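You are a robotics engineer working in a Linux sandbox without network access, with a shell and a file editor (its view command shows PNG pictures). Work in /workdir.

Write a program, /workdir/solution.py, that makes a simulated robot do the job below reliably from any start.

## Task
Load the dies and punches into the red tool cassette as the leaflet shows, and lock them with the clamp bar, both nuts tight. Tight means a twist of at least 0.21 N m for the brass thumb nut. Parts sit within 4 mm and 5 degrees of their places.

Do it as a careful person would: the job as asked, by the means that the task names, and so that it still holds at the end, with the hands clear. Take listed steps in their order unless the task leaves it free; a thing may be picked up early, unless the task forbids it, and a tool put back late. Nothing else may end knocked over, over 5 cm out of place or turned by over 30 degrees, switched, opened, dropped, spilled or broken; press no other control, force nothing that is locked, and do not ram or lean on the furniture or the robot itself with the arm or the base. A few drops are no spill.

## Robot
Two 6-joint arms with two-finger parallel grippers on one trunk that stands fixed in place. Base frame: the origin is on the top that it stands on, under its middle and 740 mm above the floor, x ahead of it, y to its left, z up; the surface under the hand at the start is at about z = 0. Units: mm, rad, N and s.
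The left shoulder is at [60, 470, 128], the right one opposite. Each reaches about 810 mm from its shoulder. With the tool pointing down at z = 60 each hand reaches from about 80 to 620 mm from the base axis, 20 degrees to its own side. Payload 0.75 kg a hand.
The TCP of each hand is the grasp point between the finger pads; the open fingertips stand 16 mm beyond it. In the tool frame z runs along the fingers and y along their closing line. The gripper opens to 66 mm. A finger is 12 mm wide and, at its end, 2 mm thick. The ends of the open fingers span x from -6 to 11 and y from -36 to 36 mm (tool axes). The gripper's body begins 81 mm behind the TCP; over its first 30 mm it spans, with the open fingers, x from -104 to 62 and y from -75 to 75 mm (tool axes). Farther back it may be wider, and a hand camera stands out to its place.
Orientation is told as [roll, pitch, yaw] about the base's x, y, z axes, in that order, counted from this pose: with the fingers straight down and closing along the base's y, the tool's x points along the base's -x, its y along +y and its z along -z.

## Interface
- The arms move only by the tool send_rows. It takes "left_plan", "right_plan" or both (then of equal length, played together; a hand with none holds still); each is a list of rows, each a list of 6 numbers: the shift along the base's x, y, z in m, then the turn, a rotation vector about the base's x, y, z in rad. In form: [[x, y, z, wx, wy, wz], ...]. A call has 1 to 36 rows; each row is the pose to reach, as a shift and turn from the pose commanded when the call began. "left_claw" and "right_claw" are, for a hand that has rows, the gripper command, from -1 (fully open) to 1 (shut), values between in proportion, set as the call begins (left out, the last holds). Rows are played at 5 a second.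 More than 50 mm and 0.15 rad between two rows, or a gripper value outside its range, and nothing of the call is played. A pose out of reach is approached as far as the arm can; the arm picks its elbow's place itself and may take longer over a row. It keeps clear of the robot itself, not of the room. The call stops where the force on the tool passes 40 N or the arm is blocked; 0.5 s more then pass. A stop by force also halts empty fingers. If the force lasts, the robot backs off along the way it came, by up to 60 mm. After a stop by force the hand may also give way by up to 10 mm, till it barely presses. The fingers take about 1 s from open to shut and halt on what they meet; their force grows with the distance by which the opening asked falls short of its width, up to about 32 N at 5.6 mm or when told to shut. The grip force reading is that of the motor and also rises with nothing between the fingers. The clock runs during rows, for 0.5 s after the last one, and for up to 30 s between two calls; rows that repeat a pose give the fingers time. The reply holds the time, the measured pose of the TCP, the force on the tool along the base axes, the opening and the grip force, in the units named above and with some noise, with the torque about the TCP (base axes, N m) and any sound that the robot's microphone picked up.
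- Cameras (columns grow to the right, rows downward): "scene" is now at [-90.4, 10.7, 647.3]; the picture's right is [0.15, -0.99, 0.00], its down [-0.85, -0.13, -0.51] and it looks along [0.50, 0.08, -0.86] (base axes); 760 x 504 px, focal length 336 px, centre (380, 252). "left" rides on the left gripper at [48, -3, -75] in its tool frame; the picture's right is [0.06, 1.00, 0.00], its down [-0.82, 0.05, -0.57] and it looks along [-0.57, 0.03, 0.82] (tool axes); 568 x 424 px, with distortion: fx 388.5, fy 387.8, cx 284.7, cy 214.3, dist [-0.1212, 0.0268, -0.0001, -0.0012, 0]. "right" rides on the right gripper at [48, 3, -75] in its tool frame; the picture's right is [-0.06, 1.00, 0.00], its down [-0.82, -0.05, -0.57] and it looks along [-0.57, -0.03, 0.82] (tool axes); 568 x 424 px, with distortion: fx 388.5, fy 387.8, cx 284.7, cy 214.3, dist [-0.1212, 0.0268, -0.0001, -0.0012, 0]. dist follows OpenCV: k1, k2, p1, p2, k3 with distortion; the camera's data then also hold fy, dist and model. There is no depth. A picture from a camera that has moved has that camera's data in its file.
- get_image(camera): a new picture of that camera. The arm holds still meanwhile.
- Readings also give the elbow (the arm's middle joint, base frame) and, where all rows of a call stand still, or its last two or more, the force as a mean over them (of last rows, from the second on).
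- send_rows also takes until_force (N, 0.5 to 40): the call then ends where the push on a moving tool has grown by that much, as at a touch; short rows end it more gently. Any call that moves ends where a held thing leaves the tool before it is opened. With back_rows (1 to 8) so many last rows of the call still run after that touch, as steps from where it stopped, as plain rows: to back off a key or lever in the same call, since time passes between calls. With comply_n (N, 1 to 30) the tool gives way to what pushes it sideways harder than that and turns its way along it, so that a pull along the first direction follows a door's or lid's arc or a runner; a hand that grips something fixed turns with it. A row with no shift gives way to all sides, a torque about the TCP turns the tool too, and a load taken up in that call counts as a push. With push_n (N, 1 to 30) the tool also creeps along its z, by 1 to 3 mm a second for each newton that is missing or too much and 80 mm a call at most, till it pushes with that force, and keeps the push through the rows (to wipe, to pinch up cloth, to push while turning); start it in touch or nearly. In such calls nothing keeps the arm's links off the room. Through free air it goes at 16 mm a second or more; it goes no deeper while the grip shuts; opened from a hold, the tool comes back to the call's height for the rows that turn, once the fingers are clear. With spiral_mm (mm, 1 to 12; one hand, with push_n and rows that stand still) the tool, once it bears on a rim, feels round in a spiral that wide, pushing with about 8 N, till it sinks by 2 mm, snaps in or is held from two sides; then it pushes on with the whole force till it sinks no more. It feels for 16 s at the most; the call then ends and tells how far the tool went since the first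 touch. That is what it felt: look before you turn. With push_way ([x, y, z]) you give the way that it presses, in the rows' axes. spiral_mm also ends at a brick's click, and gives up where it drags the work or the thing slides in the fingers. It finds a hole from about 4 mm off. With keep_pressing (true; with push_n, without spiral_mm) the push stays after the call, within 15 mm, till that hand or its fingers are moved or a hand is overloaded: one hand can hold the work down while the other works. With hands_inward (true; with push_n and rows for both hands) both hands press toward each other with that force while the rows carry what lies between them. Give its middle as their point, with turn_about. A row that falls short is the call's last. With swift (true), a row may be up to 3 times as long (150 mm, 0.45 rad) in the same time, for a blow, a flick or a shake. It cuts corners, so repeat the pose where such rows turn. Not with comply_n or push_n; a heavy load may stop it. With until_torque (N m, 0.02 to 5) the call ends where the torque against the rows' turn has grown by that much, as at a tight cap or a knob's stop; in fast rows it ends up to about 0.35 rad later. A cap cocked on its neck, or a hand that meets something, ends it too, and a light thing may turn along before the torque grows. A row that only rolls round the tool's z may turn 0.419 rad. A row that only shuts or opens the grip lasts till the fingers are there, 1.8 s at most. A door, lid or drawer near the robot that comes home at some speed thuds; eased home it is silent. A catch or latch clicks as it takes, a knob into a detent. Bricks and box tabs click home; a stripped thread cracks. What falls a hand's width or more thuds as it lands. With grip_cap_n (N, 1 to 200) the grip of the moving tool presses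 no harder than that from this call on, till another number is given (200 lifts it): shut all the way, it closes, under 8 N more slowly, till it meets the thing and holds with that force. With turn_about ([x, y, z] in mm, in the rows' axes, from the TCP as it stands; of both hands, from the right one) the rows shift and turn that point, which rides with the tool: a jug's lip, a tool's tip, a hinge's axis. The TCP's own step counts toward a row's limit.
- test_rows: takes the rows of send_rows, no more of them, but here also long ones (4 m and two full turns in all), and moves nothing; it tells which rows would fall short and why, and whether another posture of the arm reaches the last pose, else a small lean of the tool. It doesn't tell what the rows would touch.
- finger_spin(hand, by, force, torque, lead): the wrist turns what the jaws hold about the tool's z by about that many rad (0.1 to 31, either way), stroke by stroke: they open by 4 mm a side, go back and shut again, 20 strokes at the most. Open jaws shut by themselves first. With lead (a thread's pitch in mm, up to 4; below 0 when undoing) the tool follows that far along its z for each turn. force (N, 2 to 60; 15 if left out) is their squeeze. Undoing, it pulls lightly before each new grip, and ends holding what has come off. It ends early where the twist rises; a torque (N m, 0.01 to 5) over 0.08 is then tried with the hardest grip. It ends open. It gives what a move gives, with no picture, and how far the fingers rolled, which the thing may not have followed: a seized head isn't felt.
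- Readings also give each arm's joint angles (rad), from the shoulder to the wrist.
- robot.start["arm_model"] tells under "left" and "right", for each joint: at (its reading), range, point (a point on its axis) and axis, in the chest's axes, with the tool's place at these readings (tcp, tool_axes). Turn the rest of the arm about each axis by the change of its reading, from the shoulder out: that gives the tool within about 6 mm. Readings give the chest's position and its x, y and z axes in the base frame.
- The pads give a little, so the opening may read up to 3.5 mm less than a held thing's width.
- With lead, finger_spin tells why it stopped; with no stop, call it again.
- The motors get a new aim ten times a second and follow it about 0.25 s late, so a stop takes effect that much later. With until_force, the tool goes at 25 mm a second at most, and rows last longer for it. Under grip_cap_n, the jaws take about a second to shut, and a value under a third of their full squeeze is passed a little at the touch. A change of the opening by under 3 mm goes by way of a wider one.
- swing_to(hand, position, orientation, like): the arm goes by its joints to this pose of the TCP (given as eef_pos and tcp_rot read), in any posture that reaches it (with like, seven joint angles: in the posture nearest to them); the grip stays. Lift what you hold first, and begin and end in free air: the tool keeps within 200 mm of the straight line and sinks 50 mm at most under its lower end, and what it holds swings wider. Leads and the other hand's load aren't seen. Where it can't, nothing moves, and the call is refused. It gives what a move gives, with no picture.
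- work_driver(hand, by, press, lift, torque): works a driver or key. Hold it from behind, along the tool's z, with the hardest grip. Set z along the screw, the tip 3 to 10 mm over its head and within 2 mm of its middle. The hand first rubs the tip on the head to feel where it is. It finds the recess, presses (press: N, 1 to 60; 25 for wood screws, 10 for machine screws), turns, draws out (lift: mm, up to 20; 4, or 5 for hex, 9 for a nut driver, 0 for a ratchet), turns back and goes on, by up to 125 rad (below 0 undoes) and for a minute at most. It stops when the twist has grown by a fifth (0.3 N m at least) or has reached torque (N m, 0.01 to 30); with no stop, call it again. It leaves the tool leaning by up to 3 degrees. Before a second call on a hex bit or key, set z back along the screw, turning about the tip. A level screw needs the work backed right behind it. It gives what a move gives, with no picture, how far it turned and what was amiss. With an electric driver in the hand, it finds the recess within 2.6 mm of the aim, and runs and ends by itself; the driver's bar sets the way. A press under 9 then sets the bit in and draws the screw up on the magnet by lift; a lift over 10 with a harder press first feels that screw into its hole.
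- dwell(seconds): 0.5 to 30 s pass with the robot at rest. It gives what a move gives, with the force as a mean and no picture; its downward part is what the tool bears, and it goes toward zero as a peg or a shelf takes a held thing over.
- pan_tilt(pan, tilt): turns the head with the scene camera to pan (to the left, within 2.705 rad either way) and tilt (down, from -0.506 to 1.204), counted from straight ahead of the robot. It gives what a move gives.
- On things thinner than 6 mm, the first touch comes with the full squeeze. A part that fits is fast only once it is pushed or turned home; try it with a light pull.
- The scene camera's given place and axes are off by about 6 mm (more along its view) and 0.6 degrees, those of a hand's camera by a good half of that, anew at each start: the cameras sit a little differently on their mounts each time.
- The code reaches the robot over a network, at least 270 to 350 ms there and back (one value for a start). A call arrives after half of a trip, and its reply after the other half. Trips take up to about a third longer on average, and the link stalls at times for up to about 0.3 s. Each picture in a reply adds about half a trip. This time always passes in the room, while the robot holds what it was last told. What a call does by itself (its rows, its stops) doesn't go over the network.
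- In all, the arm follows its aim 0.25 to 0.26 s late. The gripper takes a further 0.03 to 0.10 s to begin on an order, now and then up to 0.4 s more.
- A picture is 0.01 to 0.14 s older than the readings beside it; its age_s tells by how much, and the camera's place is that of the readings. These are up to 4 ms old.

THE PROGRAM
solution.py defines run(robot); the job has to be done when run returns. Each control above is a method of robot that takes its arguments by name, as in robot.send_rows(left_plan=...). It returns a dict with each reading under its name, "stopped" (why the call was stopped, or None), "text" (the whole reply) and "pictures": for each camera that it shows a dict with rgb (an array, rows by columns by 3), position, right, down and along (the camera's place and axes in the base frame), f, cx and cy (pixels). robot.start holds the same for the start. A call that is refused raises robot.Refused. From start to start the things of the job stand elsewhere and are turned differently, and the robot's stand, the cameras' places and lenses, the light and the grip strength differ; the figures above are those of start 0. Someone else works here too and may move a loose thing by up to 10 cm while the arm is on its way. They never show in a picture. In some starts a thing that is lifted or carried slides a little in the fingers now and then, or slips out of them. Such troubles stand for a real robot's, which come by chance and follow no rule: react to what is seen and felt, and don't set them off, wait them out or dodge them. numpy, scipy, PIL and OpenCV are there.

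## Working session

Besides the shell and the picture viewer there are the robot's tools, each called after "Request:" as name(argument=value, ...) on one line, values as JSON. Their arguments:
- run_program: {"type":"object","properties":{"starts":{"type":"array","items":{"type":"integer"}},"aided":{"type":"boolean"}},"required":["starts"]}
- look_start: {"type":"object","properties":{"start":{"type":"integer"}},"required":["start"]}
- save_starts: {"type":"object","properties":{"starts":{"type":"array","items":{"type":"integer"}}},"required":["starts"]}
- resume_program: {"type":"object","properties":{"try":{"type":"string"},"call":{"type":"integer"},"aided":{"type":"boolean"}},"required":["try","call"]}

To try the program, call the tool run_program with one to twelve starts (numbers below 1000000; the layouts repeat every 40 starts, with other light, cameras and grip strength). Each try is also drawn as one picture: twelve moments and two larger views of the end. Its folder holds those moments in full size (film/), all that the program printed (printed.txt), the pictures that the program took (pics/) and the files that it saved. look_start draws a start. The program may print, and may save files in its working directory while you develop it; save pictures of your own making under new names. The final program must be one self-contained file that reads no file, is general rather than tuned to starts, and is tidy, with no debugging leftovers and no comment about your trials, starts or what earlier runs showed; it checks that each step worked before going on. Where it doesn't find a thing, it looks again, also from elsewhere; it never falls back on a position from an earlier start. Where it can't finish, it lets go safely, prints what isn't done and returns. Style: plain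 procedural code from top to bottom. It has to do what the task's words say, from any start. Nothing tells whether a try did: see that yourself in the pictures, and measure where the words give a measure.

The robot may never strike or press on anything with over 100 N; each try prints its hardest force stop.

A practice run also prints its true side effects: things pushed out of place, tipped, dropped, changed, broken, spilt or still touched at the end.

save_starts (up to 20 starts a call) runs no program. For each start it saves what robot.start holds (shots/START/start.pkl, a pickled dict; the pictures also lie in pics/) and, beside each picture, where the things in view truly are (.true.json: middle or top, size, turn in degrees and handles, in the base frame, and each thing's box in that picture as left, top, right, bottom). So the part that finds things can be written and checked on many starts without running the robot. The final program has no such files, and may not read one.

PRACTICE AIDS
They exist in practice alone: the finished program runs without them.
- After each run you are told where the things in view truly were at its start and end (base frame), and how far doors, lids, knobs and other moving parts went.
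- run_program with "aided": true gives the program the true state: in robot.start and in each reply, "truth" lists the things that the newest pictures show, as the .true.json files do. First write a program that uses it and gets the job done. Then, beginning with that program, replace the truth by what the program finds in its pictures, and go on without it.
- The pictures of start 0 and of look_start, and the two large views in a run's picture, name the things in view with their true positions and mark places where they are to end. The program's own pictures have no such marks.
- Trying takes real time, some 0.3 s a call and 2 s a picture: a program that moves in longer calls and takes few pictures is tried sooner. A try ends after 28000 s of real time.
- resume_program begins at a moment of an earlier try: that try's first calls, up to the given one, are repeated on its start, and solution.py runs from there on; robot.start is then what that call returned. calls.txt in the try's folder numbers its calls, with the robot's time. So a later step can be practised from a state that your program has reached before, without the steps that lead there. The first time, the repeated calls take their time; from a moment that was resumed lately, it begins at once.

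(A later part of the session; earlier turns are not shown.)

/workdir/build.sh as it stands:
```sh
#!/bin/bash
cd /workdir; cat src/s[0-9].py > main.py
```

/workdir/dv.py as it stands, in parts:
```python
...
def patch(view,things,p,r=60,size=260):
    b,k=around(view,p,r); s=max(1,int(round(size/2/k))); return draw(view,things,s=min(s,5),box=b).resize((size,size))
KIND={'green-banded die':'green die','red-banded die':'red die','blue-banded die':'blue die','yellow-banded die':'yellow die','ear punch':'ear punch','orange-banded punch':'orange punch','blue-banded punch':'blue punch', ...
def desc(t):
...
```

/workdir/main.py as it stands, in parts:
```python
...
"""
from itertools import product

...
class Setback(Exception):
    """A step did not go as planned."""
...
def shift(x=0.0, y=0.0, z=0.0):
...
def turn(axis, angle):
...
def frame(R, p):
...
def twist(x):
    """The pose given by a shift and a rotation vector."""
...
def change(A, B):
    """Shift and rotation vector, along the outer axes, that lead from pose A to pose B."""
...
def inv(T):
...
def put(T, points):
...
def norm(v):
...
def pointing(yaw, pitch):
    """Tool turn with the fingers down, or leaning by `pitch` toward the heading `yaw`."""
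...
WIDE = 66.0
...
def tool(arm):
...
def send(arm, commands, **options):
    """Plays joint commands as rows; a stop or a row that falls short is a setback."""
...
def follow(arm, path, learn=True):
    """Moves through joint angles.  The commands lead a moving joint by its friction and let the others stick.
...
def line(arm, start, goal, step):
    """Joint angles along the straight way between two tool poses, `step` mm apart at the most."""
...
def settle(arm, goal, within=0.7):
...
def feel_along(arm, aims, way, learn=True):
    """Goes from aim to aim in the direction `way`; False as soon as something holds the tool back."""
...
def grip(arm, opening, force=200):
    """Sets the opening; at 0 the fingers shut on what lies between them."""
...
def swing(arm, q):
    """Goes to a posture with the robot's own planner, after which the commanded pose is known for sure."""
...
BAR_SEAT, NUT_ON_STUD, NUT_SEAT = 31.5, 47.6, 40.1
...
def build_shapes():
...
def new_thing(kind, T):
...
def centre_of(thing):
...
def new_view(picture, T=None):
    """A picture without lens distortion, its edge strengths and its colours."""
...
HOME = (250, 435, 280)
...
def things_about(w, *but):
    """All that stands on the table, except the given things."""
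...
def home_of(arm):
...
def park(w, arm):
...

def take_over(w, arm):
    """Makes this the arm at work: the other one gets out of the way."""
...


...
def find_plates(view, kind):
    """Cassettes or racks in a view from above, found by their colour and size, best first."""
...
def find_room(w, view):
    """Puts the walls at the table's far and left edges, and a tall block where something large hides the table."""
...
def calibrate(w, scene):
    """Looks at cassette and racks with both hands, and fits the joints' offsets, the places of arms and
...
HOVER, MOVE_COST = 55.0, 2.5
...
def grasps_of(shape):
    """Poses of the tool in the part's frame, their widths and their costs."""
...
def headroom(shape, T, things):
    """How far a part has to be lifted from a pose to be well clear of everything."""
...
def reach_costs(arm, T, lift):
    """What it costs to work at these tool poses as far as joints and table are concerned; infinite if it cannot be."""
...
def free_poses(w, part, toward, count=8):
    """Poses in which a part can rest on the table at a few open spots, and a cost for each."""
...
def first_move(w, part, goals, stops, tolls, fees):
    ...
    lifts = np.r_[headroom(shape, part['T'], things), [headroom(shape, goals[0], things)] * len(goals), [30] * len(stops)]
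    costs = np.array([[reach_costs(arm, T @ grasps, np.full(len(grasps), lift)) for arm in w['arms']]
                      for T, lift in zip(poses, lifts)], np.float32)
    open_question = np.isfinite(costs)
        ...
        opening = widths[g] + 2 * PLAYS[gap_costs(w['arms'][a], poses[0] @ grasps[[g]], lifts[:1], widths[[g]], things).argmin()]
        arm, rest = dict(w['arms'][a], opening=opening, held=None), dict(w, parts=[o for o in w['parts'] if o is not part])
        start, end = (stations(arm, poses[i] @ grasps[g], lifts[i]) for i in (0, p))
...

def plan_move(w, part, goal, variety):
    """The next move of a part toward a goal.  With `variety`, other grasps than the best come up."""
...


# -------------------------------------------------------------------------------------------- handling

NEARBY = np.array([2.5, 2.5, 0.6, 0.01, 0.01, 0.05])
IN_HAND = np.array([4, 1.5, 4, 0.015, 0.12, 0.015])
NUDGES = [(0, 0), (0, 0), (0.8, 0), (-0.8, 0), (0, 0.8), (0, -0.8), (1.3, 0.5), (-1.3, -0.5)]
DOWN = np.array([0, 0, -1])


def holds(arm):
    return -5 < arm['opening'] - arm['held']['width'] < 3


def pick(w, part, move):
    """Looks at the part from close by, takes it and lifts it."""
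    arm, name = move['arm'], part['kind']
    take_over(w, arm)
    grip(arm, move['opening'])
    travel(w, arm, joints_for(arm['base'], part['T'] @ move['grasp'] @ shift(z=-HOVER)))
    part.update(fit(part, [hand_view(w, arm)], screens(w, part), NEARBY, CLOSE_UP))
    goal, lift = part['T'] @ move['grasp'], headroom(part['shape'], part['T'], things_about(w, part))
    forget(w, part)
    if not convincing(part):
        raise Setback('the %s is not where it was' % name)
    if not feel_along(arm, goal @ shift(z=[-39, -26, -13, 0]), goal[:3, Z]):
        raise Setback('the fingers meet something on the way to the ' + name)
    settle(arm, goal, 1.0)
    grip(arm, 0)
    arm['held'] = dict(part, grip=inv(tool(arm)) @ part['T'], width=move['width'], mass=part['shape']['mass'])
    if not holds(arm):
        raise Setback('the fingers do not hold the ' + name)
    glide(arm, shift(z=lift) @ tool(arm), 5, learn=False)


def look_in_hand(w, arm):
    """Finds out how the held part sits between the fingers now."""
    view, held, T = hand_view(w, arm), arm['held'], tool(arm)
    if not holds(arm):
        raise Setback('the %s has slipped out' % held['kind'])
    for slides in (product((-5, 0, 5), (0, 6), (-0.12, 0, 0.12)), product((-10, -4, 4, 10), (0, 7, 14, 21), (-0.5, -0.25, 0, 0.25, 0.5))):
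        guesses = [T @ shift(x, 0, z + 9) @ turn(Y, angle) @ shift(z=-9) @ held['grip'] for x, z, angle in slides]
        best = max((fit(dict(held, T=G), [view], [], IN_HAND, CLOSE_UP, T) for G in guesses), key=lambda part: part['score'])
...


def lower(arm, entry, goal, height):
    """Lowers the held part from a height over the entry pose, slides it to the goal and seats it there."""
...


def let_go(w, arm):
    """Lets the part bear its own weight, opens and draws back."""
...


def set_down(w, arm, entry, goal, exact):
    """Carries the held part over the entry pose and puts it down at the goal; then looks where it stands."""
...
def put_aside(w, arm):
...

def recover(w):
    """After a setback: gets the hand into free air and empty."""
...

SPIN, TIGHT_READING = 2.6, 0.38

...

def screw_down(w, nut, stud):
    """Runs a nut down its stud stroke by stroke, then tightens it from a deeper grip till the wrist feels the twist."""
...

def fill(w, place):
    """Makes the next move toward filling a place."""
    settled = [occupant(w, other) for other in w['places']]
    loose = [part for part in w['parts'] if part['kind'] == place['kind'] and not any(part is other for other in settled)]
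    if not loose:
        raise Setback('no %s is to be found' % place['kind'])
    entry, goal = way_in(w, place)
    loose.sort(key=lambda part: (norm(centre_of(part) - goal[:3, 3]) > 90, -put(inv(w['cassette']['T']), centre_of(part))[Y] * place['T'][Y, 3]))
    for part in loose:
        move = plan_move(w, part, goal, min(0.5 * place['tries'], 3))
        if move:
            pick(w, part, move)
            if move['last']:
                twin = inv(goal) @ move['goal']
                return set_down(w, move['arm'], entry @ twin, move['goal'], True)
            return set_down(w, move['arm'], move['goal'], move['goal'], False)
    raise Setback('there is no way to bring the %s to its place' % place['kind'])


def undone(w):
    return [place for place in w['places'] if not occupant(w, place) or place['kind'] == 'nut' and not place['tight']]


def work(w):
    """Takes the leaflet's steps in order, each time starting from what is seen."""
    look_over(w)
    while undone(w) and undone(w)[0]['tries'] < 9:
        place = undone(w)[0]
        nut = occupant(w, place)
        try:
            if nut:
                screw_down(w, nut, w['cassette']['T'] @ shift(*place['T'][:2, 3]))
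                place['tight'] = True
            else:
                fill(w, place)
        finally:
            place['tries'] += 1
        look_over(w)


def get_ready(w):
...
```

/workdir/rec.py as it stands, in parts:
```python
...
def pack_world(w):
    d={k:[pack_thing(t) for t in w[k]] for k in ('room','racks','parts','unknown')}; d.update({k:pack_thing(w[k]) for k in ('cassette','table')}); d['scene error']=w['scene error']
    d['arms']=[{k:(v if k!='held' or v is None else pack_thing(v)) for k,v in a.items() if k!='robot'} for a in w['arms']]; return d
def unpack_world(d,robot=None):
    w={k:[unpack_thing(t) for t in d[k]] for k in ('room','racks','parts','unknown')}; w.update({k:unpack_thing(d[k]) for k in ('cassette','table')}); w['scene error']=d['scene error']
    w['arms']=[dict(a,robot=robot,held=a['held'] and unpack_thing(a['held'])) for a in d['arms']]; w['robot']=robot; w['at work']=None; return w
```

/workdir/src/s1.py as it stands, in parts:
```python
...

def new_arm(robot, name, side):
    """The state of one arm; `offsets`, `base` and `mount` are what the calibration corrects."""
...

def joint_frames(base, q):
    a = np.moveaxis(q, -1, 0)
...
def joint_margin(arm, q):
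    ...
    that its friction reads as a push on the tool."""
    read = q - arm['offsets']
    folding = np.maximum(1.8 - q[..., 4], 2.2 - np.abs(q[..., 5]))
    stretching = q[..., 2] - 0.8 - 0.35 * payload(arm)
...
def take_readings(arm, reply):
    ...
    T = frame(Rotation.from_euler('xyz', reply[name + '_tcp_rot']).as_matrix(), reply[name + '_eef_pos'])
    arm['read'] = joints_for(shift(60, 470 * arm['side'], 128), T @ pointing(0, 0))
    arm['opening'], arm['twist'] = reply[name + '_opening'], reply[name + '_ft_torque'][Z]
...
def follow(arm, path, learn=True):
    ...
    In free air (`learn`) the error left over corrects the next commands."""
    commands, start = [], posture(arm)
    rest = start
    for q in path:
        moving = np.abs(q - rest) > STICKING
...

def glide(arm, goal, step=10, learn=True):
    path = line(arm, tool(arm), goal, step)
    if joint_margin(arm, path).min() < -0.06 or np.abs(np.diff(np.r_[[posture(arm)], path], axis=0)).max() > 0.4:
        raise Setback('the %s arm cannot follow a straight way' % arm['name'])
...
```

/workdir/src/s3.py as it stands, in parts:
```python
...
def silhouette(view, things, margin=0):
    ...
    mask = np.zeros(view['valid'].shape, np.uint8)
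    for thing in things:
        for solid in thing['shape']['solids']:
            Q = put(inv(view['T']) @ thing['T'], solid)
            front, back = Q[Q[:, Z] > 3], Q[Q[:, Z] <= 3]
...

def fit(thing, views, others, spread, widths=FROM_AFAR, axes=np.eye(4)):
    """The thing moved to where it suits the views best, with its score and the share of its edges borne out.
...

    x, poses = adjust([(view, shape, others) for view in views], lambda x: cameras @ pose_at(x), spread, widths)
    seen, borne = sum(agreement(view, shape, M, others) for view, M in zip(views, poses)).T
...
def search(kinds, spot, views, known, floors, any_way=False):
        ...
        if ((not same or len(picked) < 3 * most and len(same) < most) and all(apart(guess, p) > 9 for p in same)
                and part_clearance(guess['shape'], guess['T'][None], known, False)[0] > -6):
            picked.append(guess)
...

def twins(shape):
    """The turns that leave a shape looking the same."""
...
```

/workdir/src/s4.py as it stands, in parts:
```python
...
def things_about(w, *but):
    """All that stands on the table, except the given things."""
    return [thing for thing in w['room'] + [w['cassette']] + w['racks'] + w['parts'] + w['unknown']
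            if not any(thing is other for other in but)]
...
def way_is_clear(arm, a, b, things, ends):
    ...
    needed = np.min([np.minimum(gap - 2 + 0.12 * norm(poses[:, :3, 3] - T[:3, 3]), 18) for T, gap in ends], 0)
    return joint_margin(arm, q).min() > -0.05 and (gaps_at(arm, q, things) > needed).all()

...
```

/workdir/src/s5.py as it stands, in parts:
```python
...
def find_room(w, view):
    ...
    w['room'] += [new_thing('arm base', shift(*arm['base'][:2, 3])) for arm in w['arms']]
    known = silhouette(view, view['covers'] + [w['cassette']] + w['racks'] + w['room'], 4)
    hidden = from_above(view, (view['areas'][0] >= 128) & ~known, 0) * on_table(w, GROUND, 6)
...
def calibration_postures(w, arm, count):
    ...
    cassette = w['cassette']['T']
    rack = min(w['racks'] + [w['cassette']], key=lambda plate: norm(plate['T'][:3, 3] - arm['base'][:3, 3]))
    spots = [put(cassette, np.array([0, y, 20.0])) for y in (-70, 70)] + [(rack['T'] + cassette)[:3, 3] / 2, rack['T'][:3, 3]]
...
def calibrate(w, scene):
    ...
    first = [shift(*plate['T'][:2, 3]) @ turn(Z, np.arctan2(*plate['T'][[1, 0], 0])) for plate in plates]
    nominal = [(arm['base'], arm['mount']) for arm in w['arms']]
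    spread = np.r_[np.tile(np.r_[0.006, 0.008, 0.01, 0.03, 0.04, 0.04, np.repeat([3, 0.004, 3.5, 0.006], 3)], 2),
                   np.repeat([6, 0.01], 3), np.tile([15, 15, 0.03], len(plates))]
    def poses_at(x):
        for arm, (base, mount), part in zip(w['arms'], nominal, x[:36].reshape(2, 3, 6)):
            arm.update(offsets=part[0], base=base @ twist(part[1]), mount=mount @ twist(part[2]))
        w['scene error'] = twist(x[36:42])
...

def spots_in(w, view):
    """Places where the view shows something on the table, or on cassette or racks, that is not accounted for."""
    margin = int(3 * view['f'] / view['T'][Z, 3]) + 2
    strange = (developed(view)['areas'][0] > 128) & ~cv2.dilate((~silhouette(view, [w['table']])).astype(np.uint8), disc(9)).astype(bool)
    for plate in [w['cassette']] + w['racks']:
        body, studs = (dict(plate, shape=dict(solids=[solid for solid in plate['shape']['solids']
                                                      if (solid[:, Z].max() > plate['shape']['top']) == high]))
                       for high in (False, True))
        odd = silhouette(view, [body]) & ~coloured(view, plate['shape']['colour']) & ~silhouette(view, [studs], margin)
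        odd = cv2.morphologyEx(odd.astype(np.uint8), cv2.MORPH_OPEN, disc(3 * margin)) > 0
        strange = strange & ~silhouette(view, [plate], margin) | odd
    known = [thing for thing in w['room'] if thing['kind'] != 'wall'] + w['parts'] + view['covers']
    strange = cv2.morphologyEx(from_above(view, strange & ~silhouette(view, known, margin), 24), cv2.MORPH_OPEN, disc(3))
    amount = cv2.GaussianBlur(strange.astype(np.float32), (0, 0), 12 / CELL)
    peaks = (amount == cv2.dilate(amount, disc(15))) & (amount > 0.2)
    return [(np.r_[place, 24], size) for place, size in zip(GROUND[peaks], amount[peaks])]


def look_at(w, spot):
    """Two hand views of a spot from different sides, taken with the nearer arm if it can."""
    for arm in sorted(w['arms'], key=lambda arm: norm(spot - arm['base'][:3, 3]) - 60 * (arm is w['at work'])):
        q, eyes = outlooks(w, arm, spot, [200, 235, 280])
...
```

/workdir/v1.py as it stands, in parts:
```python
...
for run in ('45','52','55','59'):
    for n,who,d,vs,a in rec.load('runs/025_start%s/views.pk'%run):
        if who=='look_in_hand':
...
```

```bash
cd /workdir; python3 - <<'E'
s=open('src/s3.py').read()
a=s.index('def fit(thing'); b=s.index('    x, poses = adjust([(view, shape, others) for view in views]')
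s=s[:a]+'''def fit(thing, views, others, spread, widths=FROM_AFAR, axes=None):
    """The thing moved to where it suits the views best, with its score and the shares of edges, area and colour
    that are borne out.  The spread tells how far it may shift along the axes and turn about them."""
    shape, cameras = thing['shape'], inv(np.array([view['T'] for view in views]))
    axes = shift(*centre_of(thing)) if axes is None else axes
    local = inv(axes) @ thing['T']

    def pose_at(x):
        return axes @ twist(x) @ local

'''+s[b:]
open('src/s3.py','w').write(s)
E
./build.sh; cat > v5.py <<'E'
from dv import *
import rec,sys
build_shapes()
for run in ('45','52','55','59'):
    first=None
    for n,who,d,vs,a in rec.load('runs/025_start%s/views.pk'%run):
        if who=='pick': first=None
        if who=='look_in_hand':
            w=rec.unpack_world(d); arm=[x for x in w['arms'] if x['name']==a][0]; v=rec.unpack_view(vs[0])
            if first is None: first=arm['held']['grip'].copy()
            T=tool(arm); held=dict(arm['held'],T=T@first)
            sw=np.cross(T[:3,1],DOWN); sw/=norm(sw); axes=frame(np.c_[sw,T[:3,1],np.cross(sw,T[:3,1])],put(T,np.array([2.5,0,9])))
            out=''
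            for sp in ([4,1.5,4,.015,.12,.015],[.25,1.5,4,.015,.12,.015]):
                b=max((fit(dict(held,T=axes@shift(z=z)@turn(Y,an)@inv(axes)@held['T']),[v],[],np.array(sp),CLOSE_UP,axes) for z in (0,5) for an in (-.1,0,.1)),key=score_of)
                out+=' %s %.0f'%(change(np.eye(4),inv(axes)@b['T']@inv(held['T'])@axes)*[1,1,1,57,57,57],b['score'])
            c=fit(w['cassette'],[v],w['parts']+[b],np.array([.7,.7,.2,.001,.001,.003]),(2,1.5,1,1),shift(*b['T'][:2,3]))
            if held['kind'] in('clamp bar','nut','blue punch','yellow die'): print(run,n,held['kind'][:6],out,'| cass',(c['T']@inv(w['cassette']['T'])@b['T']-b['T'])[:3,3],'%.2f'%(57*change(w['cassette']['T'],c['T'])[5]),'%.0f %.2f'%(c['seen'][0],c['shares'][0]))
E
python3 v5.py
```

```text
45 275 blue p  [-0.15 -0.11  0.23  0.01  0.24 -0.43] 61 [ 0.33 -0.11  0.46 -0.    0.17 -0.43] 61 | cass [0.16 0.43 0.08] 0.07 77 0.80
45 418 yellow  [ 1.43  0.61 -0.23 -0.31  5.62 -0.63] 74 [ 0.44  0.63  0.08 -0.33  5.7  -0.62] 74 | cass [-0.35  0.56  0.02] 0.03 96 0.90
45 422 yellow  [ 2.39  0.58 -0.1  -0.27  6.27 -0.68] 72 [ 0.72  0.62  0.34 -0.31  6.35 -0.68] 72 | cass [-0.13 -0.08  0.01] -0.00 108 0.86
45 426 yellow  [-0.19  0.63  0.06 -0.29 -2.01 -0.92] 70 [-0.03  0.62 -0.06 -0.28 -1.66 -0.92] 69 | cass [0.05 0.   0.  ] 0.01 22 0.87
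45 450 yellow  [-0.65  0.89  0.43  0.6   0.24 -0.37] 83 [-0.53  0.89  0.45  0.6   0.25 -0.38] 83 | cass [-0.22  0.   -0.01] -0.01 24 0.81
45 480 clamp   [ 0.78 -0.23 -0.91  0.2   0.09 -0.13] 98 [ 0.17 -0.28 -0.69  0.16  0.18 -0.11] 96 | cass [-0.11 -0.46  0.03] -0.02 59 0.92
45 491 clamp   [-0.06 -0.59  0.79 -0.13  0.31 -0.22] 102 [-0.   -0.6   0.83 -0.11  0.28 -0.24] 102 | cass [ 0.13 -0.09 -0.01] -0.02 44 0.87
45 516 nut  [-0.13 -2.56 -0.33  0.12 -0.23  0.52] 38 [-0.05 -2.56 -0.3   0.16 -0.13  0.54] 38 | cass [-0.07  0.14 -0.01] -0.01 29 0.82
45 665 nut  [ 0.1   0.13  0.59  0.14 -0.15 -0.16] 33 [ 0.37  0.13  0.45  0.06 -0.41 -0.17] 33 | cass [-0.09  0.09 -0.01] 0.01 69 0.54
55 262 blue p  [-0.32 -0.97 -0.45 -0.29 -0.27  0.18] 85 [-0.11 -0.96 -0.54 -0.29 -0.29  0.18] 85 | cass [ 0.02 -0.06  0.03] -0.01 96 0.83
55 270 blue p  [-0.36 -1.   -0.44 -0.26 -0.37  0.12] 84 [-0.49 -1.   -0.39 -0.26 -0.36  0.11] 84 | cass [ 0.2  -0.21  0.01] -0.00 94 0.81
55 380 yellow  [-0.27 -0.32  0.65 -0.05  0.16  0.1 ] 76 [-0.44 -0.32  0.81 -0.03  0.2   0.12] 76 | cass [-0.19 -0.    0.01] -0.01 26 0.74
55 384 yellow  [-0.33 -0.33  0.78 -0.04  0.23  0.16] 78 [-0.08 -0.34  0.59 -0.05  0.2   0.16] 77 | cass [0.04 0.   0.  ] -0.01 24 0.84
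55 411 clamp   [ 3.09  0.18 -3.1  -0.16  0.2   0.09] 74 [ 0.16  0.11  0.21  0.12  0.14 -0.05] 81 | cass [ 0.4  -0.24  0.06] -0.02 51 0.84
55 413 clamp   [ 0.51 -0.12  0.23 -0.2   0.04 -0.02] 95 [ 0.07 -0.11  0.49 -0.2   0.09 -0.01] 96 | cass [ 0.29 -0.19  0.05] 0.02 53 0.82
55 417 clamp   [ 0.25 -0.1   0.57 -0.15  0.16 -0.02] 96 [ 0.05 -0.09  0.68 -0.15  0.18 -0.01] 95 | cass [ 0.07 -0.12  0.04] -0.00 54 0.85
55 443 nut  [-0.11  0.28  0.18  0.19 -0.14 -0.31] 33 [-0.05  0.28  0.23  0.16 -0.16 -0.32] 33 | cass [-0.25  0.    0.02] -0.01 17 0.69
55 586 nut  [-0.07  0.84 -0.44 -0.22 -0.02  0.31] 37 [-0.01  0.84 -0.49 -0.21  0.08  0.31] 37 | cass [-0.1  -0.04  0.  ] 0.04 20 0.78
59 196 blue p  [-0.2   1.51  0.09  0.52  0.15 -0.28] 84 [-0.42  1.51  0.15  0.52  0.15 -0.26] 84 | cass [0.18 0.1  0.06] -0.05 83 0.82
59 201 blue p  [-0.13  1.47  0.    0.58  0.13 -0.33] 83 [-0.03  1.47 -0.04  0.58  0.12 -0.33] 83 | cass [0.42 0.23 0.08] -0.11 82 0.83
59 313 yellow  [-0.47  0.25  4.36  0.31  1.58 -0.01] 92 [-0.39  0.25  4.32  0.31  1.57 -0.01] 92 | cass [-0.22  0.    0.01] -0.01 22 0.88
59 339 clamp   [-2.24  0.52  1.32  0.22 -0.56  0.47] 40 [-0.23  0.43 -0.46  0.29  0.85  0.23] 37 | cass [0.23 0.15 0.13] 0.01 54 0.90
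59 344 clamp   [-1.13  0.45  0.2   0.24  1.05  0.24] 39 [-0.19  0.46 -0.23  0.24  1.18  0.25] 39 | cass [ 0.07 -0.01  0.08] -0.00 47 0.95
59 350 clamp   [-2.72  0.69  1.06 -0.41  0.95  0.73] 35 [ 0.4   0.71  0.5  -0.35 -0.43  0.77] 35 | cass [ 0.2  -0.01  0.1 ] 0.01 44 0.94
59 374 nut  [-0.23  0.02  0.5   0.08 -0.03 -0.25] 36 [-0.1   0.02  0.54 -0.02 -0.46 -0.17] 37 | cass [-0.21  0.3   0.01] 0.02 15 0.81
59 552 nut  [-0.28  0.53  0.79  0.06  0.97  0.24] 32 [-0.06  0.53  0.66  0.07  1.02  0.24] 32 | cass [-0.17 -0.32 -0.03] 0.02 35 0.97
```

```bash
cd /workdir; python3 - <<'E'
def sub(f,a,b,n=1):
    s=open(f).read(); assert s.count(a)>=1,(f,a); open(f,'w').write(s.replace(a,b) if n==0 else s.replace(a,b,n))
def between(f,a,b,new):
    s=open(f).read(); i=s.index(a); j=s.index(b,i) if b else len(s); open(f,'w').write(s[:i]+new+s[j:])
# ---- s1
between('src/s1.py','def new_arm(','def joint_frames(','''def shoulder_at(side):
    return shift(60, 470 * side, 128)


def camera_mount(side):
    return turn(Z, -0.0602 * side) @ shift(48.3, 0, -74.4) @ turn(Y, -0.613) @ turn(Z, -np.pi / 2)


def new_arm(robot, name, side):
    """The state of one arm; `offsets`, `base` and `mount` are what the calibration corrects."""
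    arm = dict(robot=robot, name=name, side=side, offsets=np.zeros(6), base=shoulder_at(side),
               mount=camera_mount(side), way=np.zeros(6), extra=np.zeros(6), held=None)
    take_readings(arm, robot.start)
    arm['sent'] = arm['read']
    return arm


''')
sub('src/s1.py',"joints_for(shift(60, 470 * arm['side'], 128), T","joints_for(shoulder_at(arm['side']), T")
sub('src/s1.py','''    commands, start = [], posture(arm)
    rest = start
''','''    commands, rest = [], posture(arm)
''')
sub('src/s1.py','''    read = q - arm['offsets']
    T = joint_frames(shift(60, 470 * arm['side'], 128), read)[-1]''','''    read = q - arm['offsets'] - lag(arm, q)[0]
    T = joint_frames(shoulder_at(arm['side']), read)[-1]''')
sub('src/s1.py','''    if joint_margin(arm, path).min() < -0.06 or np.abs(np.diff(np.r_[[posture(arm)], path], axis=0)).max() > 0.4:''','''    if not passable(arm, np.r_[[posture(arm)], path]):''')
sub('src/s1.py','''def glide(''','''def passable(arm, path):
    """Whether a path has no jump in it, and comes no nearer to the joints' limits than it may or than it begins."""
    margins = joint_margin(arm, path)
    return margins.min() > min(margins[0], 0) - 0.06 and np.abs(np.diff(path, axis=0)).max() < 0.4


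def glide(''')
# ---- s4
sub('src/s4.py',"return joint_margin(arm, q).min() > -0.05 and","return passable(arm, q) and")
sub('src/s4.py',"w['room'] + [w['cassette']] + w['racks'] + w['parts'] + w['unknown']","w['room'] + w['plates'] + w['parts'] + w['unknown']")
sub('src/s4.py','''    for thing in things:
        shape = thing['shape']
        corners''','''    for thing in things:
        shape = thing['shape']
        corners''')
# ---- s5
sub('src/s5.py',"[w['cassette']] + w['racks']","w['plates']",0)
sub('src/s5.py',"min(w['racks'] + [w['cassette']], key","min(w['plates'][1:] or w['plates'], key")
sub('src/s5.py',"    nominal = [(arm['base'], arm['mount']) for arm in w['arms']]\n","")
sub('src/s5.py','''        for arm, (base, mount), part in zip(w['arms'], nominal, x[:36].reshape(2, 3, 6)):
            arm.update(offsets=part[0], base=base @ twist(part[1]), mount=mount @ twist(part[2]))''','''        for arm, (offsets, base, mount) in zip(w['arms'], x[:36].reshape(2, 3, 6)):
            arm.update(offsets=offsets, base=shoulder_at(arm['side']) @ twist(base),
                       mount=camera_mount(arm['side']) @ twist(mount))''')
between('src/s5.py','def spots_in(','def look_at(','''def spots_in(w, view):
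    """Places where the view shows something on the table, or on cassette or racks, that is not accounted for."""
    scale = view['f'] / view['T'][Z, 3]
    margin = int(3 * scale) + 2
    table = cv2.erode(silhouette(view, [w['table']]).astype(np.uint8), disc(9)) > 0
    strange = (developed(view)['areas'][0] > 128) & table
    for plate in w['plates']:
        solids, top = plate['shape']['solids'], plate['shape']['top']
        body, studs = (dict(plate, shape=dict(solids=[s for s in solids if (s[:, Z].max() > top) == high]))
                       for high in (False, True))
        odd = silhouette(view, [body]) & ~coloured(view, plate['shape']['colour']) & ~silhouette(view, [studs], margin)
        odd = cv2.morphologyEx(odd.astype(np.uint8), cv2.MORPH_OPEN, disc(17 * scale)) > 0
        strange = strange & ~silhouette(view, [plate], margin) | odd
    known = [thing for thing in w['room'] if thing['kind'] != 'wall'] + w['parts'] + view['covers']
    strange = from_above(view, strange & ~silhouette(view, known, margin), 24)
    amount = cv2.GaussianBlur(cv2.morphologyEx(strange, cv2.MORPH_OPEN, disc(3)).astype(np.float32), (0, 0), 12 / CELL)
    peaks = (amount == cv2.dilate(amount, disc(15))) & (amount > 0.2)
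    return [(np.r_[place, 24], size) for place, size in zip(GROUND[peaks], amount[peaks])]


''')
sub('src/s3.py',"and part_clearance(guess['shape'], guess['T'][None], known, False)[0] > -6):","and not collides(guess, known, 6)):")
sub('src/s3.py','''def twins(''','''def collides(thing, others, depth):
    """Whether a thing reaches so deep into others or into the table, or sits just where another part does."""
    return (part_clearance(thing['shape'], thing['T'][None], others)[0] < -depth
            or any(norm(centre_of(thing) - centre_of(other)) < 12 for other in others))


def twins(''')
E
cat > src/s6.py <<'E'
# ----------------------------------------------------------------------------------- finding the parts

STOCK = ['clamp bar', 'ear punch', 'ear punch', 'orange punch', 'blue punch', 'green die', 'red die', 'blue die',
         'yellow die', 'nut', 'nut']


def missing(w):
    left = list(STOCK)
    for part in w['parts']:
        left.remove(part['kind'])
    return left


def without(things, thing):
    return [other for other in things if other is not thing]


def forget(w, part):
    """Takes a part off the list and notes where it was last."""
    w['parts'] = without(w['parts'], part)
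    w['lost'].insert(0, part)


def remember(w, part):
    """Puts a part on the list; if that has all of its kind already, in place of the most doubtful of them."""
    if part['kind'] not in missing(w):
        forget(w, min((other for other in w['parts'] if other['kind'] == part['kind']), key=lambda p: p['shares'][0]))
    w['parts'].append(part)
    w['lost'] = [other for other in w['lost'] if other['kind'] in missing(w)]


def screens(w, part=None):
    """The things that may hide a part."""
    return without(w['parts'] + w['plates'], part)


def convincing(thing):
    """Whether enough of a fitted thing is seen and borne out.  A nut's knurled rim suits its model less well."""
    edges, _, colour = thing['shares']
    if thing['kind'] == 'nut':
        return thing['seen'][0] > 25 and edges > 0.38 and colour > 0.6
    return thing['seen'][0] > 25 and edges > 0.47 and thing['score'] > 0


def clearly_better(a, b):
    return a['score'] > 1.08 * b['score'] + 3 and apart(a, b) > 2


def or_askew(thing, views, others, widths):
    """A fitted thing, or the same at another height and tilt if that suits the views clearly better."""
    loose = fit(thing, views, others, ANY_WAY, widths)
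    return loose if clearly_better(loose, thing) else thing


def or_reversed(part, views, others):
    """A fitted part, or the same with its ear at the other end if that suits the views better."""
    if not part['shape'].get('ear'):
        return part
    return max(part, fit(dict(part, T=part['T'] @ turn(Z, np.pi)), views, others, ANY_WAY * 0.1), key=score_of)


def floors_at(w, spot):
    """The heights on which something may rest near a spot."""
    floors = [0]
    for plate in w['plates']:
        if (np.abs(put(inv(plate['T']), spot)) < plate['shape']['half'] + 20)[:2].all():
            floors += [plate['shape']['top'], SEAT]
            if plate is w['cassette'] and len(w['parts']) > 9:
                floors += [BAR_SEAT, NUT_SEAT, NUT_ON_STUD, 68.5]
    return floors


def recognise(w, spot, views):
    """The part that the views show at a spot, if any: resting on a flat top, where it was last, or lying anyhow."""
    known, wanted = screens(w), sorted(set(missing(w)))
    bar, small = [kind for kind in wanted if kind == 'clamp bar'], [kind for kind in wanted if kind != 'clamp bar']
    last = [part for part in w['lost'] if norm(centre_of(part) - spot)[()] < 100]
    for kinds, any_way in ((bar, False), (sorted(set(STOCK[1:])), False), (small, True), (bar, True)):
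        found = search(kinds, spot, views, known, floors_at(w, spot), any_way) if kinds else []
        found += [fit(part, views, known, ANY_WAY) for part in last if part['kind'] in kinds]
        if found:
            part = or_reversed(or_askew(max(found, key=score_of), views, known, FROM_AFAR), views, known)
            if convincing(part) and not collides(part, known, 4.5):
                return part
    return None


def still_there(w, part, scene):
    seen, borne = agreement(scene, part['shape'], inv(scene['T']) @ part['T'], screens(w, part) + w['room'][:3])[1]
    return borne > 0.55 * seen - 0.5


def overviews(w, scene):
    """The scene view, then views of the table from above with the hands."""
    yield scene
    for arm in w['arms']:
        for x, y in ((440, 480), (440, 230), (280, 40), (150, 250), (0, 170)):
            q, eyes = outlooks(w, arm, np.array([x, y * arm['side'], 0.0]), [290, 340])
            take_over(w, arm)
            for best in np.argsort(-eyes[:, Z])[:5]:
                if plan_way(w, arm, posture(arm), q[best]):
                    travel(w, arm, q[best])
                    yield hand_view(w, arm)
                    break


def next_spot(w, view, tried):
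    """Where to look next: at the bar, at the nearest thing not accounted for, where a part was last, and
    only then at the far end of the table."""
    arm, far = w['at work'], w['cassette']['T'][X, 3] + 330
    yellow = from_above(view, coloured(view, 'yellow') & ~silhouette(view, w['room'], 2), 5)
    spots = [(0, np.r_[patch.mean(0), 24]) for patch in patches(yellow, 3000) if 'clamp bar' in missing(w)]
    spots += [(norm(spot - tool(arm)[:3, 3]) + 1000 * (spot[Y] * arm['side'] < 0) + 4000 * (spot[X] > far), spot)
              for spot, _ in spots_in(w, view)]
    spots += [(3000, np.r_[centre_of(part)[:2], 24]) for part in w['lost']]
    spots = [(cost, spot) for cost, spot in spots if all(norm(spot - other) > 25 for other in tried)]
    return min(spots, key=lambda entry: entry[0])[1] if spots else None


def find_missing(w, scene):
    """Looks closely at every spot where a missing part may be; meanwhile the hands keep above all that may stand."""
    w['unknown'], tried, looks = [new_thing('unseen', np.eye(4))], [], 0
    for view in overviews(w, scene):
        while missing(w) and looks < 30 and (spot := next_spot(w, view, tried)) is not None:
            part, looks = recognise(w, spot, look_at(w, spot) + [view]), looks + 1
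            if part is None or part['kind'] not in missing(w):
                tried.append(spot)
            if part is not None:
                remember(w, part)
        if not missing(w):
            break
    w['given up'] = missing(w)


def look_over(w, needed=None):
    """Brings the list of parts up to date: forgets those that have gone, and finds those that are missing."""
    scene = scene_view(w)
    for part in list(w['parts']):
        if not still_there(w, part, scene):
            forget(w, part)
    if missing(w) and (missing(w) != w['given up'] or needed in missing(w)):
        find_missing(w, scene)
    w['unknown'] = [new_thing('unknown', shift(*spot[:2])) for spot, size in spots_in(w, scene)
                    if size > 0.5 and all(norm(spot - centre_of(part)) > 90 for part in w['parts'])]


def on_cassette(w, part):
    return (np.abs(put(inv(w['cassette']['T']), centre_of(part))) < w['cassette']['shape']['half'])[:2].all()


def inspect(w):
    """Looks at the parts on the cassette from two sides and measures them anew."""
    parts = [part for part in w['parts'] if on_cassette(w, part)]
    views = look_at(w, put(w['cassette']['T'], np.array([0, 0, 70.0]))) if parts else []
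    for part in parts if views else []:
        others = screens(w, part)
        seen = or_askew(fit(part, views, others, NEARBY), views, others, FROM_AFAR)
        if convincing(seen):
            part.update(seen)
        elif seen['seen'][0] > 60 and seen['shares'][0] < 0.33:
            forget(w, part)


E
sed -i 's/norm(centre_of(part) - spot)\[()\] < 100/norm((centre_of(part) - spot)[:2]) < 40/' src/s6.py
```

```text
(no output)
```

```bash
cd /workdir; cat > ed.py <<'E'
def sub(f,a,b,n=1):
    s=open(f).read(); assert s.count(a)>=1,(f,a); open(f,'w').write(s.replace(a,b) if n==0 else s.replace(a,b,n))
def between(f,a,b,new):
    s=open(f).read(); i=s.index(a); j=s.index(b,i) if b else len(s); open(f,'w').write(s[:i]+new+s[j:])
E
python3 - <<'E'
from ed import *
sub('src/s7.py',"""    costs = np.array([[reach_costs(arm, T @ grasps, np.full(len(grasps), lift)) for arm in w['arms']]
                      for T, lift in zip(poses, lifts)], np.float32)""","""    costs = np.array([[reach_costs(dict(arm, held=part), T @ grasps, np.full(len(grasps), lift)) for arm in w['arms']]
                      for T, lift in zip(poses, lifts)], np.float32)""")
sub('src/s7.py',"dict(w, parts=[o for o in w['parts'] if o is not part])","dict(w, parts=without(w['parts'], part))")
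between('src/s7.py','def plan_move(',None,'''def fees_for(w, part, variety):
    """The cost of a move by each arm with each grasp.  With `variety`, other grasps than the best come up."""
    costs = grasps_of(part['shape'])[2]
    return MOVE_COST + costs + variety * w['random'].random((2, len(costs)))


def plan_move(w, part, goal, variety):
    """The next move of a part toward a goal, if there is one."""
    goals, fees = goal @ twins(part['shape']), fees_for(w, part, variety)
    move = first_move(w, part, goals, goals[:0], [], fees)
    if move['cost'] > 2 * MOVE_COST + 0.5:
        move = first_move(w, part, goals, *free_poses(w, part, goal[:3, 3]), fees)
    return move if np.isfinite(move['cost']) else None


def plan_making_room(w, part, goal, loose):
    """A loose neighbour that keeps a part from being moved, and the move that takes it away."""
    for other in sorted(loose, key=lambda other: norm(centre_of(other) - centre_of(part)))[:3]:
        if plan_move(dict(w, parts=without(w['parts'], other)), part, goal, 0):
            poses = free_poses(w, other, centre_of(other))[0]
            poses = poses[norm(poses[:, :3, 3] - centre_of(part)) > 170]
            move = first_move(w, other, poses, poses[:0], [], fees_for(w, other, 0)) if len(poses) else {}
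            if 'arm' in move:
                return other, move
    return None, None


''')
between('src/s8.py','# ------','def lower(','''# -------------------------------------------------------------------------------------------- handling

NEARBY = np.array([2.5, 2.5, 0.6, 0.01, 0.01, 0.05])
SLID_DOWN, IN_HAND = np.array([0.25, 1.5, 4, 0.015, 0.12, 0.015]), np.array([4, 1.5, 4, 0.015, 0.12, 0.015])
NUDGES = [(0, 0), (0, 0), (0.8, 0), (-0.8, 0), (0, 0.8), (0, -0.8), (1.3, 0.5), (-1.3, -0.5)]
DOWN = np.array([0, 0, -1])


def holds(arm):
    return -5 < arm['opening'] - arm['held']['width'] < 3


def pick(w, part, move):
    """Looks at the part from close by, takes it and lifts it."""
    arm, name = move['arm'], part['kind']
    take_over(w, arm)
    grip(arm, move['opening'])
    travel(w, arm, joints_for(arm['base'], part['T'] @ move['grasp'] @ shift(z=-HOVER)))
    seen = fit(part, [hand_view(w, arm)], screens(w, part), NEARBY, CLOSE_UP)
    forget(w, part)
    if not convincing(seen):
        raise Setback('the %s is not where it was' % name)
    goal, lift = seen['T'] @ move['grasp'], headroom(seen['shape'], seen['T'], things_about(w))
    if not feel_along(arm, goal @ shift(z=[-39, -26, -13, 0]), goal[:3, Z]):
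        raise Setback('the fingers meet something on the way to the ' + name)
    settle(arm, goal, 1.2)
    grip(arm, 0)
    along_pads = change(np.eye(4), inv(tool(arm)) @ goal) * [1, 0, 1, 0, 1, 0]
    arm['held'] = dict(seen, grip=twist(along_pads) @ inv(move['grasp']), width=move['width'])
    if not holds(arm):
        raise Setback('the fingers do not hold the ' + name)
    glide(arm, shift(z=lift) @ tool(arm), 5, learn=False)


def look_in_hand(w, arm):
    """Finds out how the held part sits between the fingers now: it may have slid down or swung on the pads."""
    view, held, T = hand_view(w, arm), arm['held'], tool(arm)
    if not holds(arm):
        raise Setback('the %s has slipped out' % held['kind'])
    level = np.cross(T[:3, Y], DOWN) / norm(np.cross(T[:3, Y], DOWN))
    pads = frame(np.c_[level, T[:3, Y], np.cross(level, T[:3, Y])], put(T, np.array([2.5, 0, 9])))

    def best_fit(spread, *slides):
        guesses = [pads @ shift(x, 0, z) @ turn(Y, a) @ inv(pads) @ T @ held['grip'] for x, z, a in product(*slides)]
        return max((fit(dict(held, T=guess), [view], [], spread, CLOSE_UP, pads) for guess in guesses), key=score_of)

    best = best_fit(SLID_DOWN if held['kind'] == 'clamp bar' else IN_HAND, [0], [0, 5], [-0.12, 0, 0.12])
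    for slides in (([-5, 0, 5], [-4, 2, 8], [-0.15, 0, 0.15]), ([-10, -4, 4, 10], [0, 7, 14, 21], np.arange(-2, 3) / 4)):
        loose = best_fit(IN_HAND, *slides)
        best = loose if clearly_better(loose, best) else best
        if convincing(best):
            held['grip'] = inv(T) @ best['T']
            return True
    return False


''')
between('src/s8.py','def let_go(','def set_down(','''def lose_hold(w, arm):
    held, arm['held'] = arm['held'], None
    w['lost'].insert(0, dict(held, T=tool(arm) @ held['grip']))


def let_go(w, arm):
    """Lets the part bear its own weight, opens and draws back."""
    width = arm['held']['width']
    lose_hold(w, arm)
    follow(arm, posture(arm)[None], learn=False)
    grip(arm, width + 8)
    glide(arm, tool(arm) @ shift(z=-HOVER), 7)


''')
sub('src/s8.py',"""        w['parts'].append(part)""","""        remember(w, part)""")
between('src/s8.py','def recover(','# ------','''def back_off(arm):
    """Gets a low hand up: back along the fingers if it is empty, else straight up, or up and toward the shoulder."""
    T = tool(arm)
    inward = (arm['base'] - T)[:3, 3] * [1, 1, 0] / norm((arm['base'] - T)[:2, 3])
    rise = (170 if arm['held'] else 140) - T[Z, 3]
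    goals = [] if arm['held'] else [T @ shift(z=-min(rise, HOVER))]
    goals += [shift(*rise * share * (inward * lean - DOWN)) @ T for share in (1, 0.5, 0.25) for lean in (0, 0.3)]
    for goal in goals if rise > 5 else []:
        if passable(arm, np.r_[[posture(arm)], line(arm, T, goal, 8)]):
            return glide(arm, goal, 8, learn=False)


def recover(w):
    """After a setback: gets the hand into free air and empty."""
    arm = w['at work']
    swing(arm, posture(arm))
    if arm['held']:
        grip(arm, 0)
        if not holds(arm):
            lose_hold(w, arm)
    if not arm['held']:
        grip(arm, min(max(arm['opening'] + 6, 20), WIDE))
    back_off(arm)
    if arm['held']:
        put_aside(w, arm)


''')
sub('src/s8.py',"SPIN, TIGHT_READING = 2.6, 0.38","SPIN, SNUG_READING, TIGHT_READING = 2.6, 0.27, 0.37")
between('src/s8.py','def screw_down(',None,'''def run_down(arm, stud, left, gently):
    """Turns the nut by one long stroke from a shallow grip; returns how far the wrist got."""
    take_nut(arm, stud, max(NUT_SEAT + left + 20, 66), -SPIN)
    angles = np.linspace(0, 2 * SPIN, 37 if gently else 17)[1:]
    with suppress(Setback):
        send(arm, arm['sent'] + np.outer(angles, np.eye(6)[5]), **({'until_torque': 0.25} if gently else {}))
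    turned = posture(arm)[5] + SPIN
    leave_nut(arm, stud)
    return turned


def tighten(arm, stud, height):
    """Turns the nut in short steps from a deep grip; returns the greatest twist that the wrist felt."""
    take_nut(arm, stud, height, over_stud(arm, stud, height)[5] - 0.25)
    twists = [0]
    while len(twists) < 5 and max(twists) < TIGHT_READING:
        send(arm, arm['sent'] + np.outer([0.06, 0.12, 0.12], np.eye(6)[5]))
        twists.append(abs(arm['twist']))
    leave_nut(arm, stud)
    return max(twists)


def screw_down(w, nut, stud):
    """Runs a nut down its stud stroke by stroke, till it is seen on its seat and was felt to be tight twice."""
    def ease(arm):
        margin = joint_margin(arm, over_stud(arm, stud, np.array([57, 100]))).min()
        return min(margin, 0.3) - norm(arm['base'][:3, 3] - stud[:3, 3]) / 5000

    arm = max(w['arms'], key=ease)
    take_over(w, arm)
    grip(arm, 39)
    travel(w, arm, over_stud(arm, stud, 100))
    twists, turned = [0], 0
    for stroke in range(18):
        seen = fit(nut, [hand_view(w, arm)], screens(w, nut), np.array([0.5, 0.5, 2.4, 0.003, 0.003, 0.005]), CLOSE_UP)
        if not convincing(seen) or norm((seen['T'] - stud)[:2, 3]) > 3:
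            forget(w, nut)
            raise Setback('the nut is not on its stud')
        nut.update(seen)
        left, stopped = nut['T'][Z, 3] - NUT_SEAT, False
        if sum(twist >= TIGHT_READING for twist in twists) >= 2 and left < 1.2:
            return
        if twists[-1] < SNUG_READING:
            angle = run_down(arm, stud, left, left < 2 or turned > 30)
            turned, stopped = turned + angle, angle < 2 * SPIN - 0.3 and left < 3
        if twists[-1] >= SNUG_READING or stopped or left < 0.8 or turned > 38:
            twists.append(tighten(arm, stud, 58 + stroke % 3))
    raise Setback('the nut does not come tight')


''')
sub('src/s1.py','from itertools import product','from contextlib import suppress\nfrom itertools import product')
sub('src/s4.py','''def take_over(''','''def park_both(w):
    for arm in sorted(w['arms'], key=lambda arm: arm is not w['at work']):
        park(w, arm)


def take_over(''')
sub('src/s5.py','''    for arm in w['arms']:
        park(w, arm)
    view = new_view(w['robot']''','''    park_both(w)
    view = new_view(w['robot']''')
between('src/s9.py','def fill(',None,'''def fill(w, place):
    """Makes the next move toward filling a place."""
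    settled = [occupant(w, other) for other in w['places']]
    loose = [part for part in w['parts'] if not any(part is other for other in settled)]
    suitable = [part for part in loose if part['kind'] == place['kind']]
    if not suitable:
        raise Setback('no %s is to be found' % place['kind'])
    side = w['cassette']['T'][:3, Y] * place['T'][Y, 3]
    suitable.sort(key=lambda part: (not on_cassette(w, part), -centre_of(part) @ side))
    entry, goal = way_in(w, place)
    park_both(w)
    for part in suitable:
        move = plan_move(w, part, goal, min(0.5 * place['tries'], 3))
        if move:
            pick(w, part, move)
            over = entry @ inv(goal) @ move['goal'] if move['last'] else move['goal']
            return set_down(w, move['arm'], over, move['goal'], move['last'])
    for part in suitable:
        other, move = plan_making_room(w, part, goal, without(loose, part))
        if move:
            pick(w, other, move)
            return set_down(w, move['arm'], move['goal'], move['goal'], False)
    forget(w, suitable[0])
    raise Setback('there is no way to bring the %s to its place' % place['kind'])


def undone(w):
    if not w['ready']:
        return w['places']
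    return [place for place in w['places'] if not occupant(w, place) or place['kind'] == 'nut' and not place['tight']]


def next_place(w):
    """The first step that is left, unless it has failed too often or a nut has locked it in."""
    locked = any(place['kind'] == 'nut' and occupant(w, place) for place in w['places'])
    for place in undone(w)[:1]:
        if place['tries'] < 10 and (place['kind'] == 'nut' or not locked):
            return place
    return None


def work(w, doubtful):
    """Takes the leaflet's steps in order, each time starting from what is seen.  The cassette is inspected
    when in doubt, before the bar goes on and at the end."""
    while True:
        look_over(w, next_place(w) and next_place(w)['kind'])
        place = next_place(w)
        if doubtful or not w['inspected'] and (place is None or place['kind'] == 'clamp bar'):
            inspect(w)
            doubtful, w['inspected'] = False, True
            continue
        if place is None:
            return
        w['inspected'] = False
        try:
            if occupant(w, place):
                screw_down(w, occupant(w, place), w['cassette']['T'] @ shift(*place['T'][:2, 3]))
                place['tight'] = True
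            else:
                place['tight'] = False
                fill(w, place)
        finally:
            place['tries'] += 1


def get_ready(w):
    """Parks the arms, finds cassette, racks and room, and calibrates arms and cameras."""
    for arm in w['arms']:
        w['at work'] = arm
        if w['plates']:
            park(w, arm)
        else:
            glide(arm, shift(HOME[X], tool(arm)[Y, 3], HOME[Z]) @ pointing(0, 0), 40, learn=False)
            swing(arm, home_of(arm))
    for pan, tilt in ((0, 1.05), (0.3, 0.95), (-0.3, 0.95)):
        w['robot'].pan_tilt(pan=pan, tilt=tilt)
        scene = scene_view(w)
        cassettes = find_plates(scene, 'cassette')
        if cassettes:
            break
    else:
        raise Setback('the cassette is not to be seen')
    w.update(cassette=cassettes[0], plates=cassettes[:1] + find_plates(scene, 'rack')[:2])
    find_room(w, scene)
    calibrate(w, scene)
    find_room(w, scene)
    w['ready'] = True


def new_world(robot):
    return {'robot': robot, 'arms': [new_arm(robot, 'left', 1), new_arm(robot, 'right', -1)], 'at work': None,
            'ready': False, 'scene error': np.eye(4), 'room': [], 'plates': [], 'parts': [], 'lost': [], 'given up': [],
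            'unknown': [new_thing('unseen', np.eye(4))], 'places': leaflet(), 'inspected': False,
            'random': np.random.default_rng(0)}


def carry_out(w):
    """Works till all is done or nothing more can be done, and takes up the work again after each setback."""
    for setbacks in range(30):
        try:
            if setbacks:
                recover(w)
            if not w['ready']:
                get_ready(w)
            return work(w, setbacks > 0)
        except Exception as trouble:
            print('Setback:', trouble)


def leave(w):
    """Puts down what a hand may still hold and parks the arms."""
    for attempt in range(3):
        with suppress(Exception):
            if attempt or w['at work']['held']:
                recover(w)
            return park_both(w)


def report(w):
    for place in undone(w):
        print('Not done:', place['kind'])
    if not undone(w):
        print('All parts are in the cassette and both nuts are tight.')


def run(robot):
    build_shapes()
    w = new_world(robot)
    carry_out(w)
    leave(w)
    report(w)
''')
# dev helpers
sub('rec.py',"('room','racks','parts','unknown')}; d.update({k:pack_thing(w[k]) for k in ('cassette','table')})","('room','plates','parts','unknown','lost')}; d.update({k:pack_thing(w[k]) for k in ('table',)})")
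sub('rec.py',"    w={k:[unpack_thing(t) for t in d[k]] for k in ('room','racks','parts','unknown')}; w.update({k:unpack_thing(d[k]) for k in ('cassette','table')});","    if 'plates' not in d: d=dict(d,plates=[d['cassette']]+d['racks'],lost=[])\n    w={k:[unpack_thing(t) for t in d[k]] for k in ('room','plates','parts','unknown','lost')}; w.update(table=unpack_thing(d['table']),cassette=w['plates'][0],ready=True,inspected=False); w['given up']=[];")
E
./build.sh; python3 -c "import main"; grep -n "racks\|lost at" main.py; (python3 tplan.py $(seq 0 2 39) > /tmp/p0.txt 2>&1 &  python3 tplan.py $(seq 1 2 39) > /tmp/p1.txt 2>&1; wait); sort -n /tmp/p0.txt /tmp/p1.txt | awk '{printf "%s %s:",$1,$2; for(i=3;i<=NF;i++) if ($i ~ /\*|FAIL|LOOP|!/ || $i !~ /:[23]\.[0-9]$/) printf " %s",$i; print ""}' | cut -c1-220
```

```text
964:    """Cassettes or racks in a view from above, found by their colour and size, best first."""
1080:    """Looks at cassette and racks with both hands, and fits the joints' offsets, the places of arms and
1081:    cameras, and the places of cassette and racks to all these pictures."""
1134:    """Places where the view shows something on the table, or on cassette or racks, that is not accounted for."""
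1846:    """Parks the arms, finds cassette, racks and room, and calibrates arms and cameras."""
0 37s: *epR0/26:5.0 *gdL127/40:9.0 gdL59/40:4.9 *rdL89/26:8.1 rdL52/26:4.3 *bdL97/50:9.7 *bdL45/50:6.2
1 17s:
2 13s: *epR67/40:7.0
3 24s: *bpR105/24:10.8 *bpR67/24:6.9
4 38s: *gdL90/40:9.7 *gdL45/40:6.1 *bdL82/50:10.2 *bdL45/50:6.3 *ydL119/26:7.5
5 32s: *epR67/40:7.1 *opR67/34:6.9 *bpR29/24:6.9
6 12s:
7 41s: *epR67/40:9.8 *opR119/34:11.1 *opR59/34:7.6 *nR7/30:6.1
8 21s: bpR45/26:4.3 *bdL119/50:9.7 *bdL44/50:6.2
9 24s: *bpR67/24:8.3 nL0/30:4.5
10 21s: *ydL112/30:9.8 *ydL44/30:6.3
11 18s: ydR59/26:4.9
12 11s: opL59/14:4.7
13 26s: *gdL97/40:8.0 *rdL82/26:8.1 rdL52/26:4.3
14 12s:
15 13s:
16 13s:
17 13s:
18 17s: *opR67/34:7.3
19 13s:
20 17s: *bpR67/24:9.4!
21 15s:
22 15s: epR59/40:5.4 rdL37/26:5.0
23 13s:
24 25s: *epR7/26:5.7 *opR7/26:5.8 bpR59/14:5.2 *gdL112/40:9.3
25 17s:
26 21s: *epR0/26:5.5 *bpR67/24:6.9
27 16s: *epR0/26:5.1 epR59/40:5.2
28 23s: nL15/30:4.3
29 17s: *ydL7/26:5.4
30 23s: *bdL97/50:10.0 *bdL44/50:6.3
31 14s:
32 16s: *bdL67/50:7.5
33 35s: *epR14/26:5.2 *rdL67/26:7.5 *bdL97/50:10.4 *bdL44/50:6.1
34 22s: *ydL142/30:11.5 *ydL45/30:6.4
35 18s: *epR67/40:7.8 opR44/14:4.2
36 21s: *epR112/40:10.9 *epR67/40:7.1
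37 15s: epR59/40:5.1
38 23s: *ydL97/30:9.7 *ydL45/30:6.2
39 19s: *epR0/26:5.5
```

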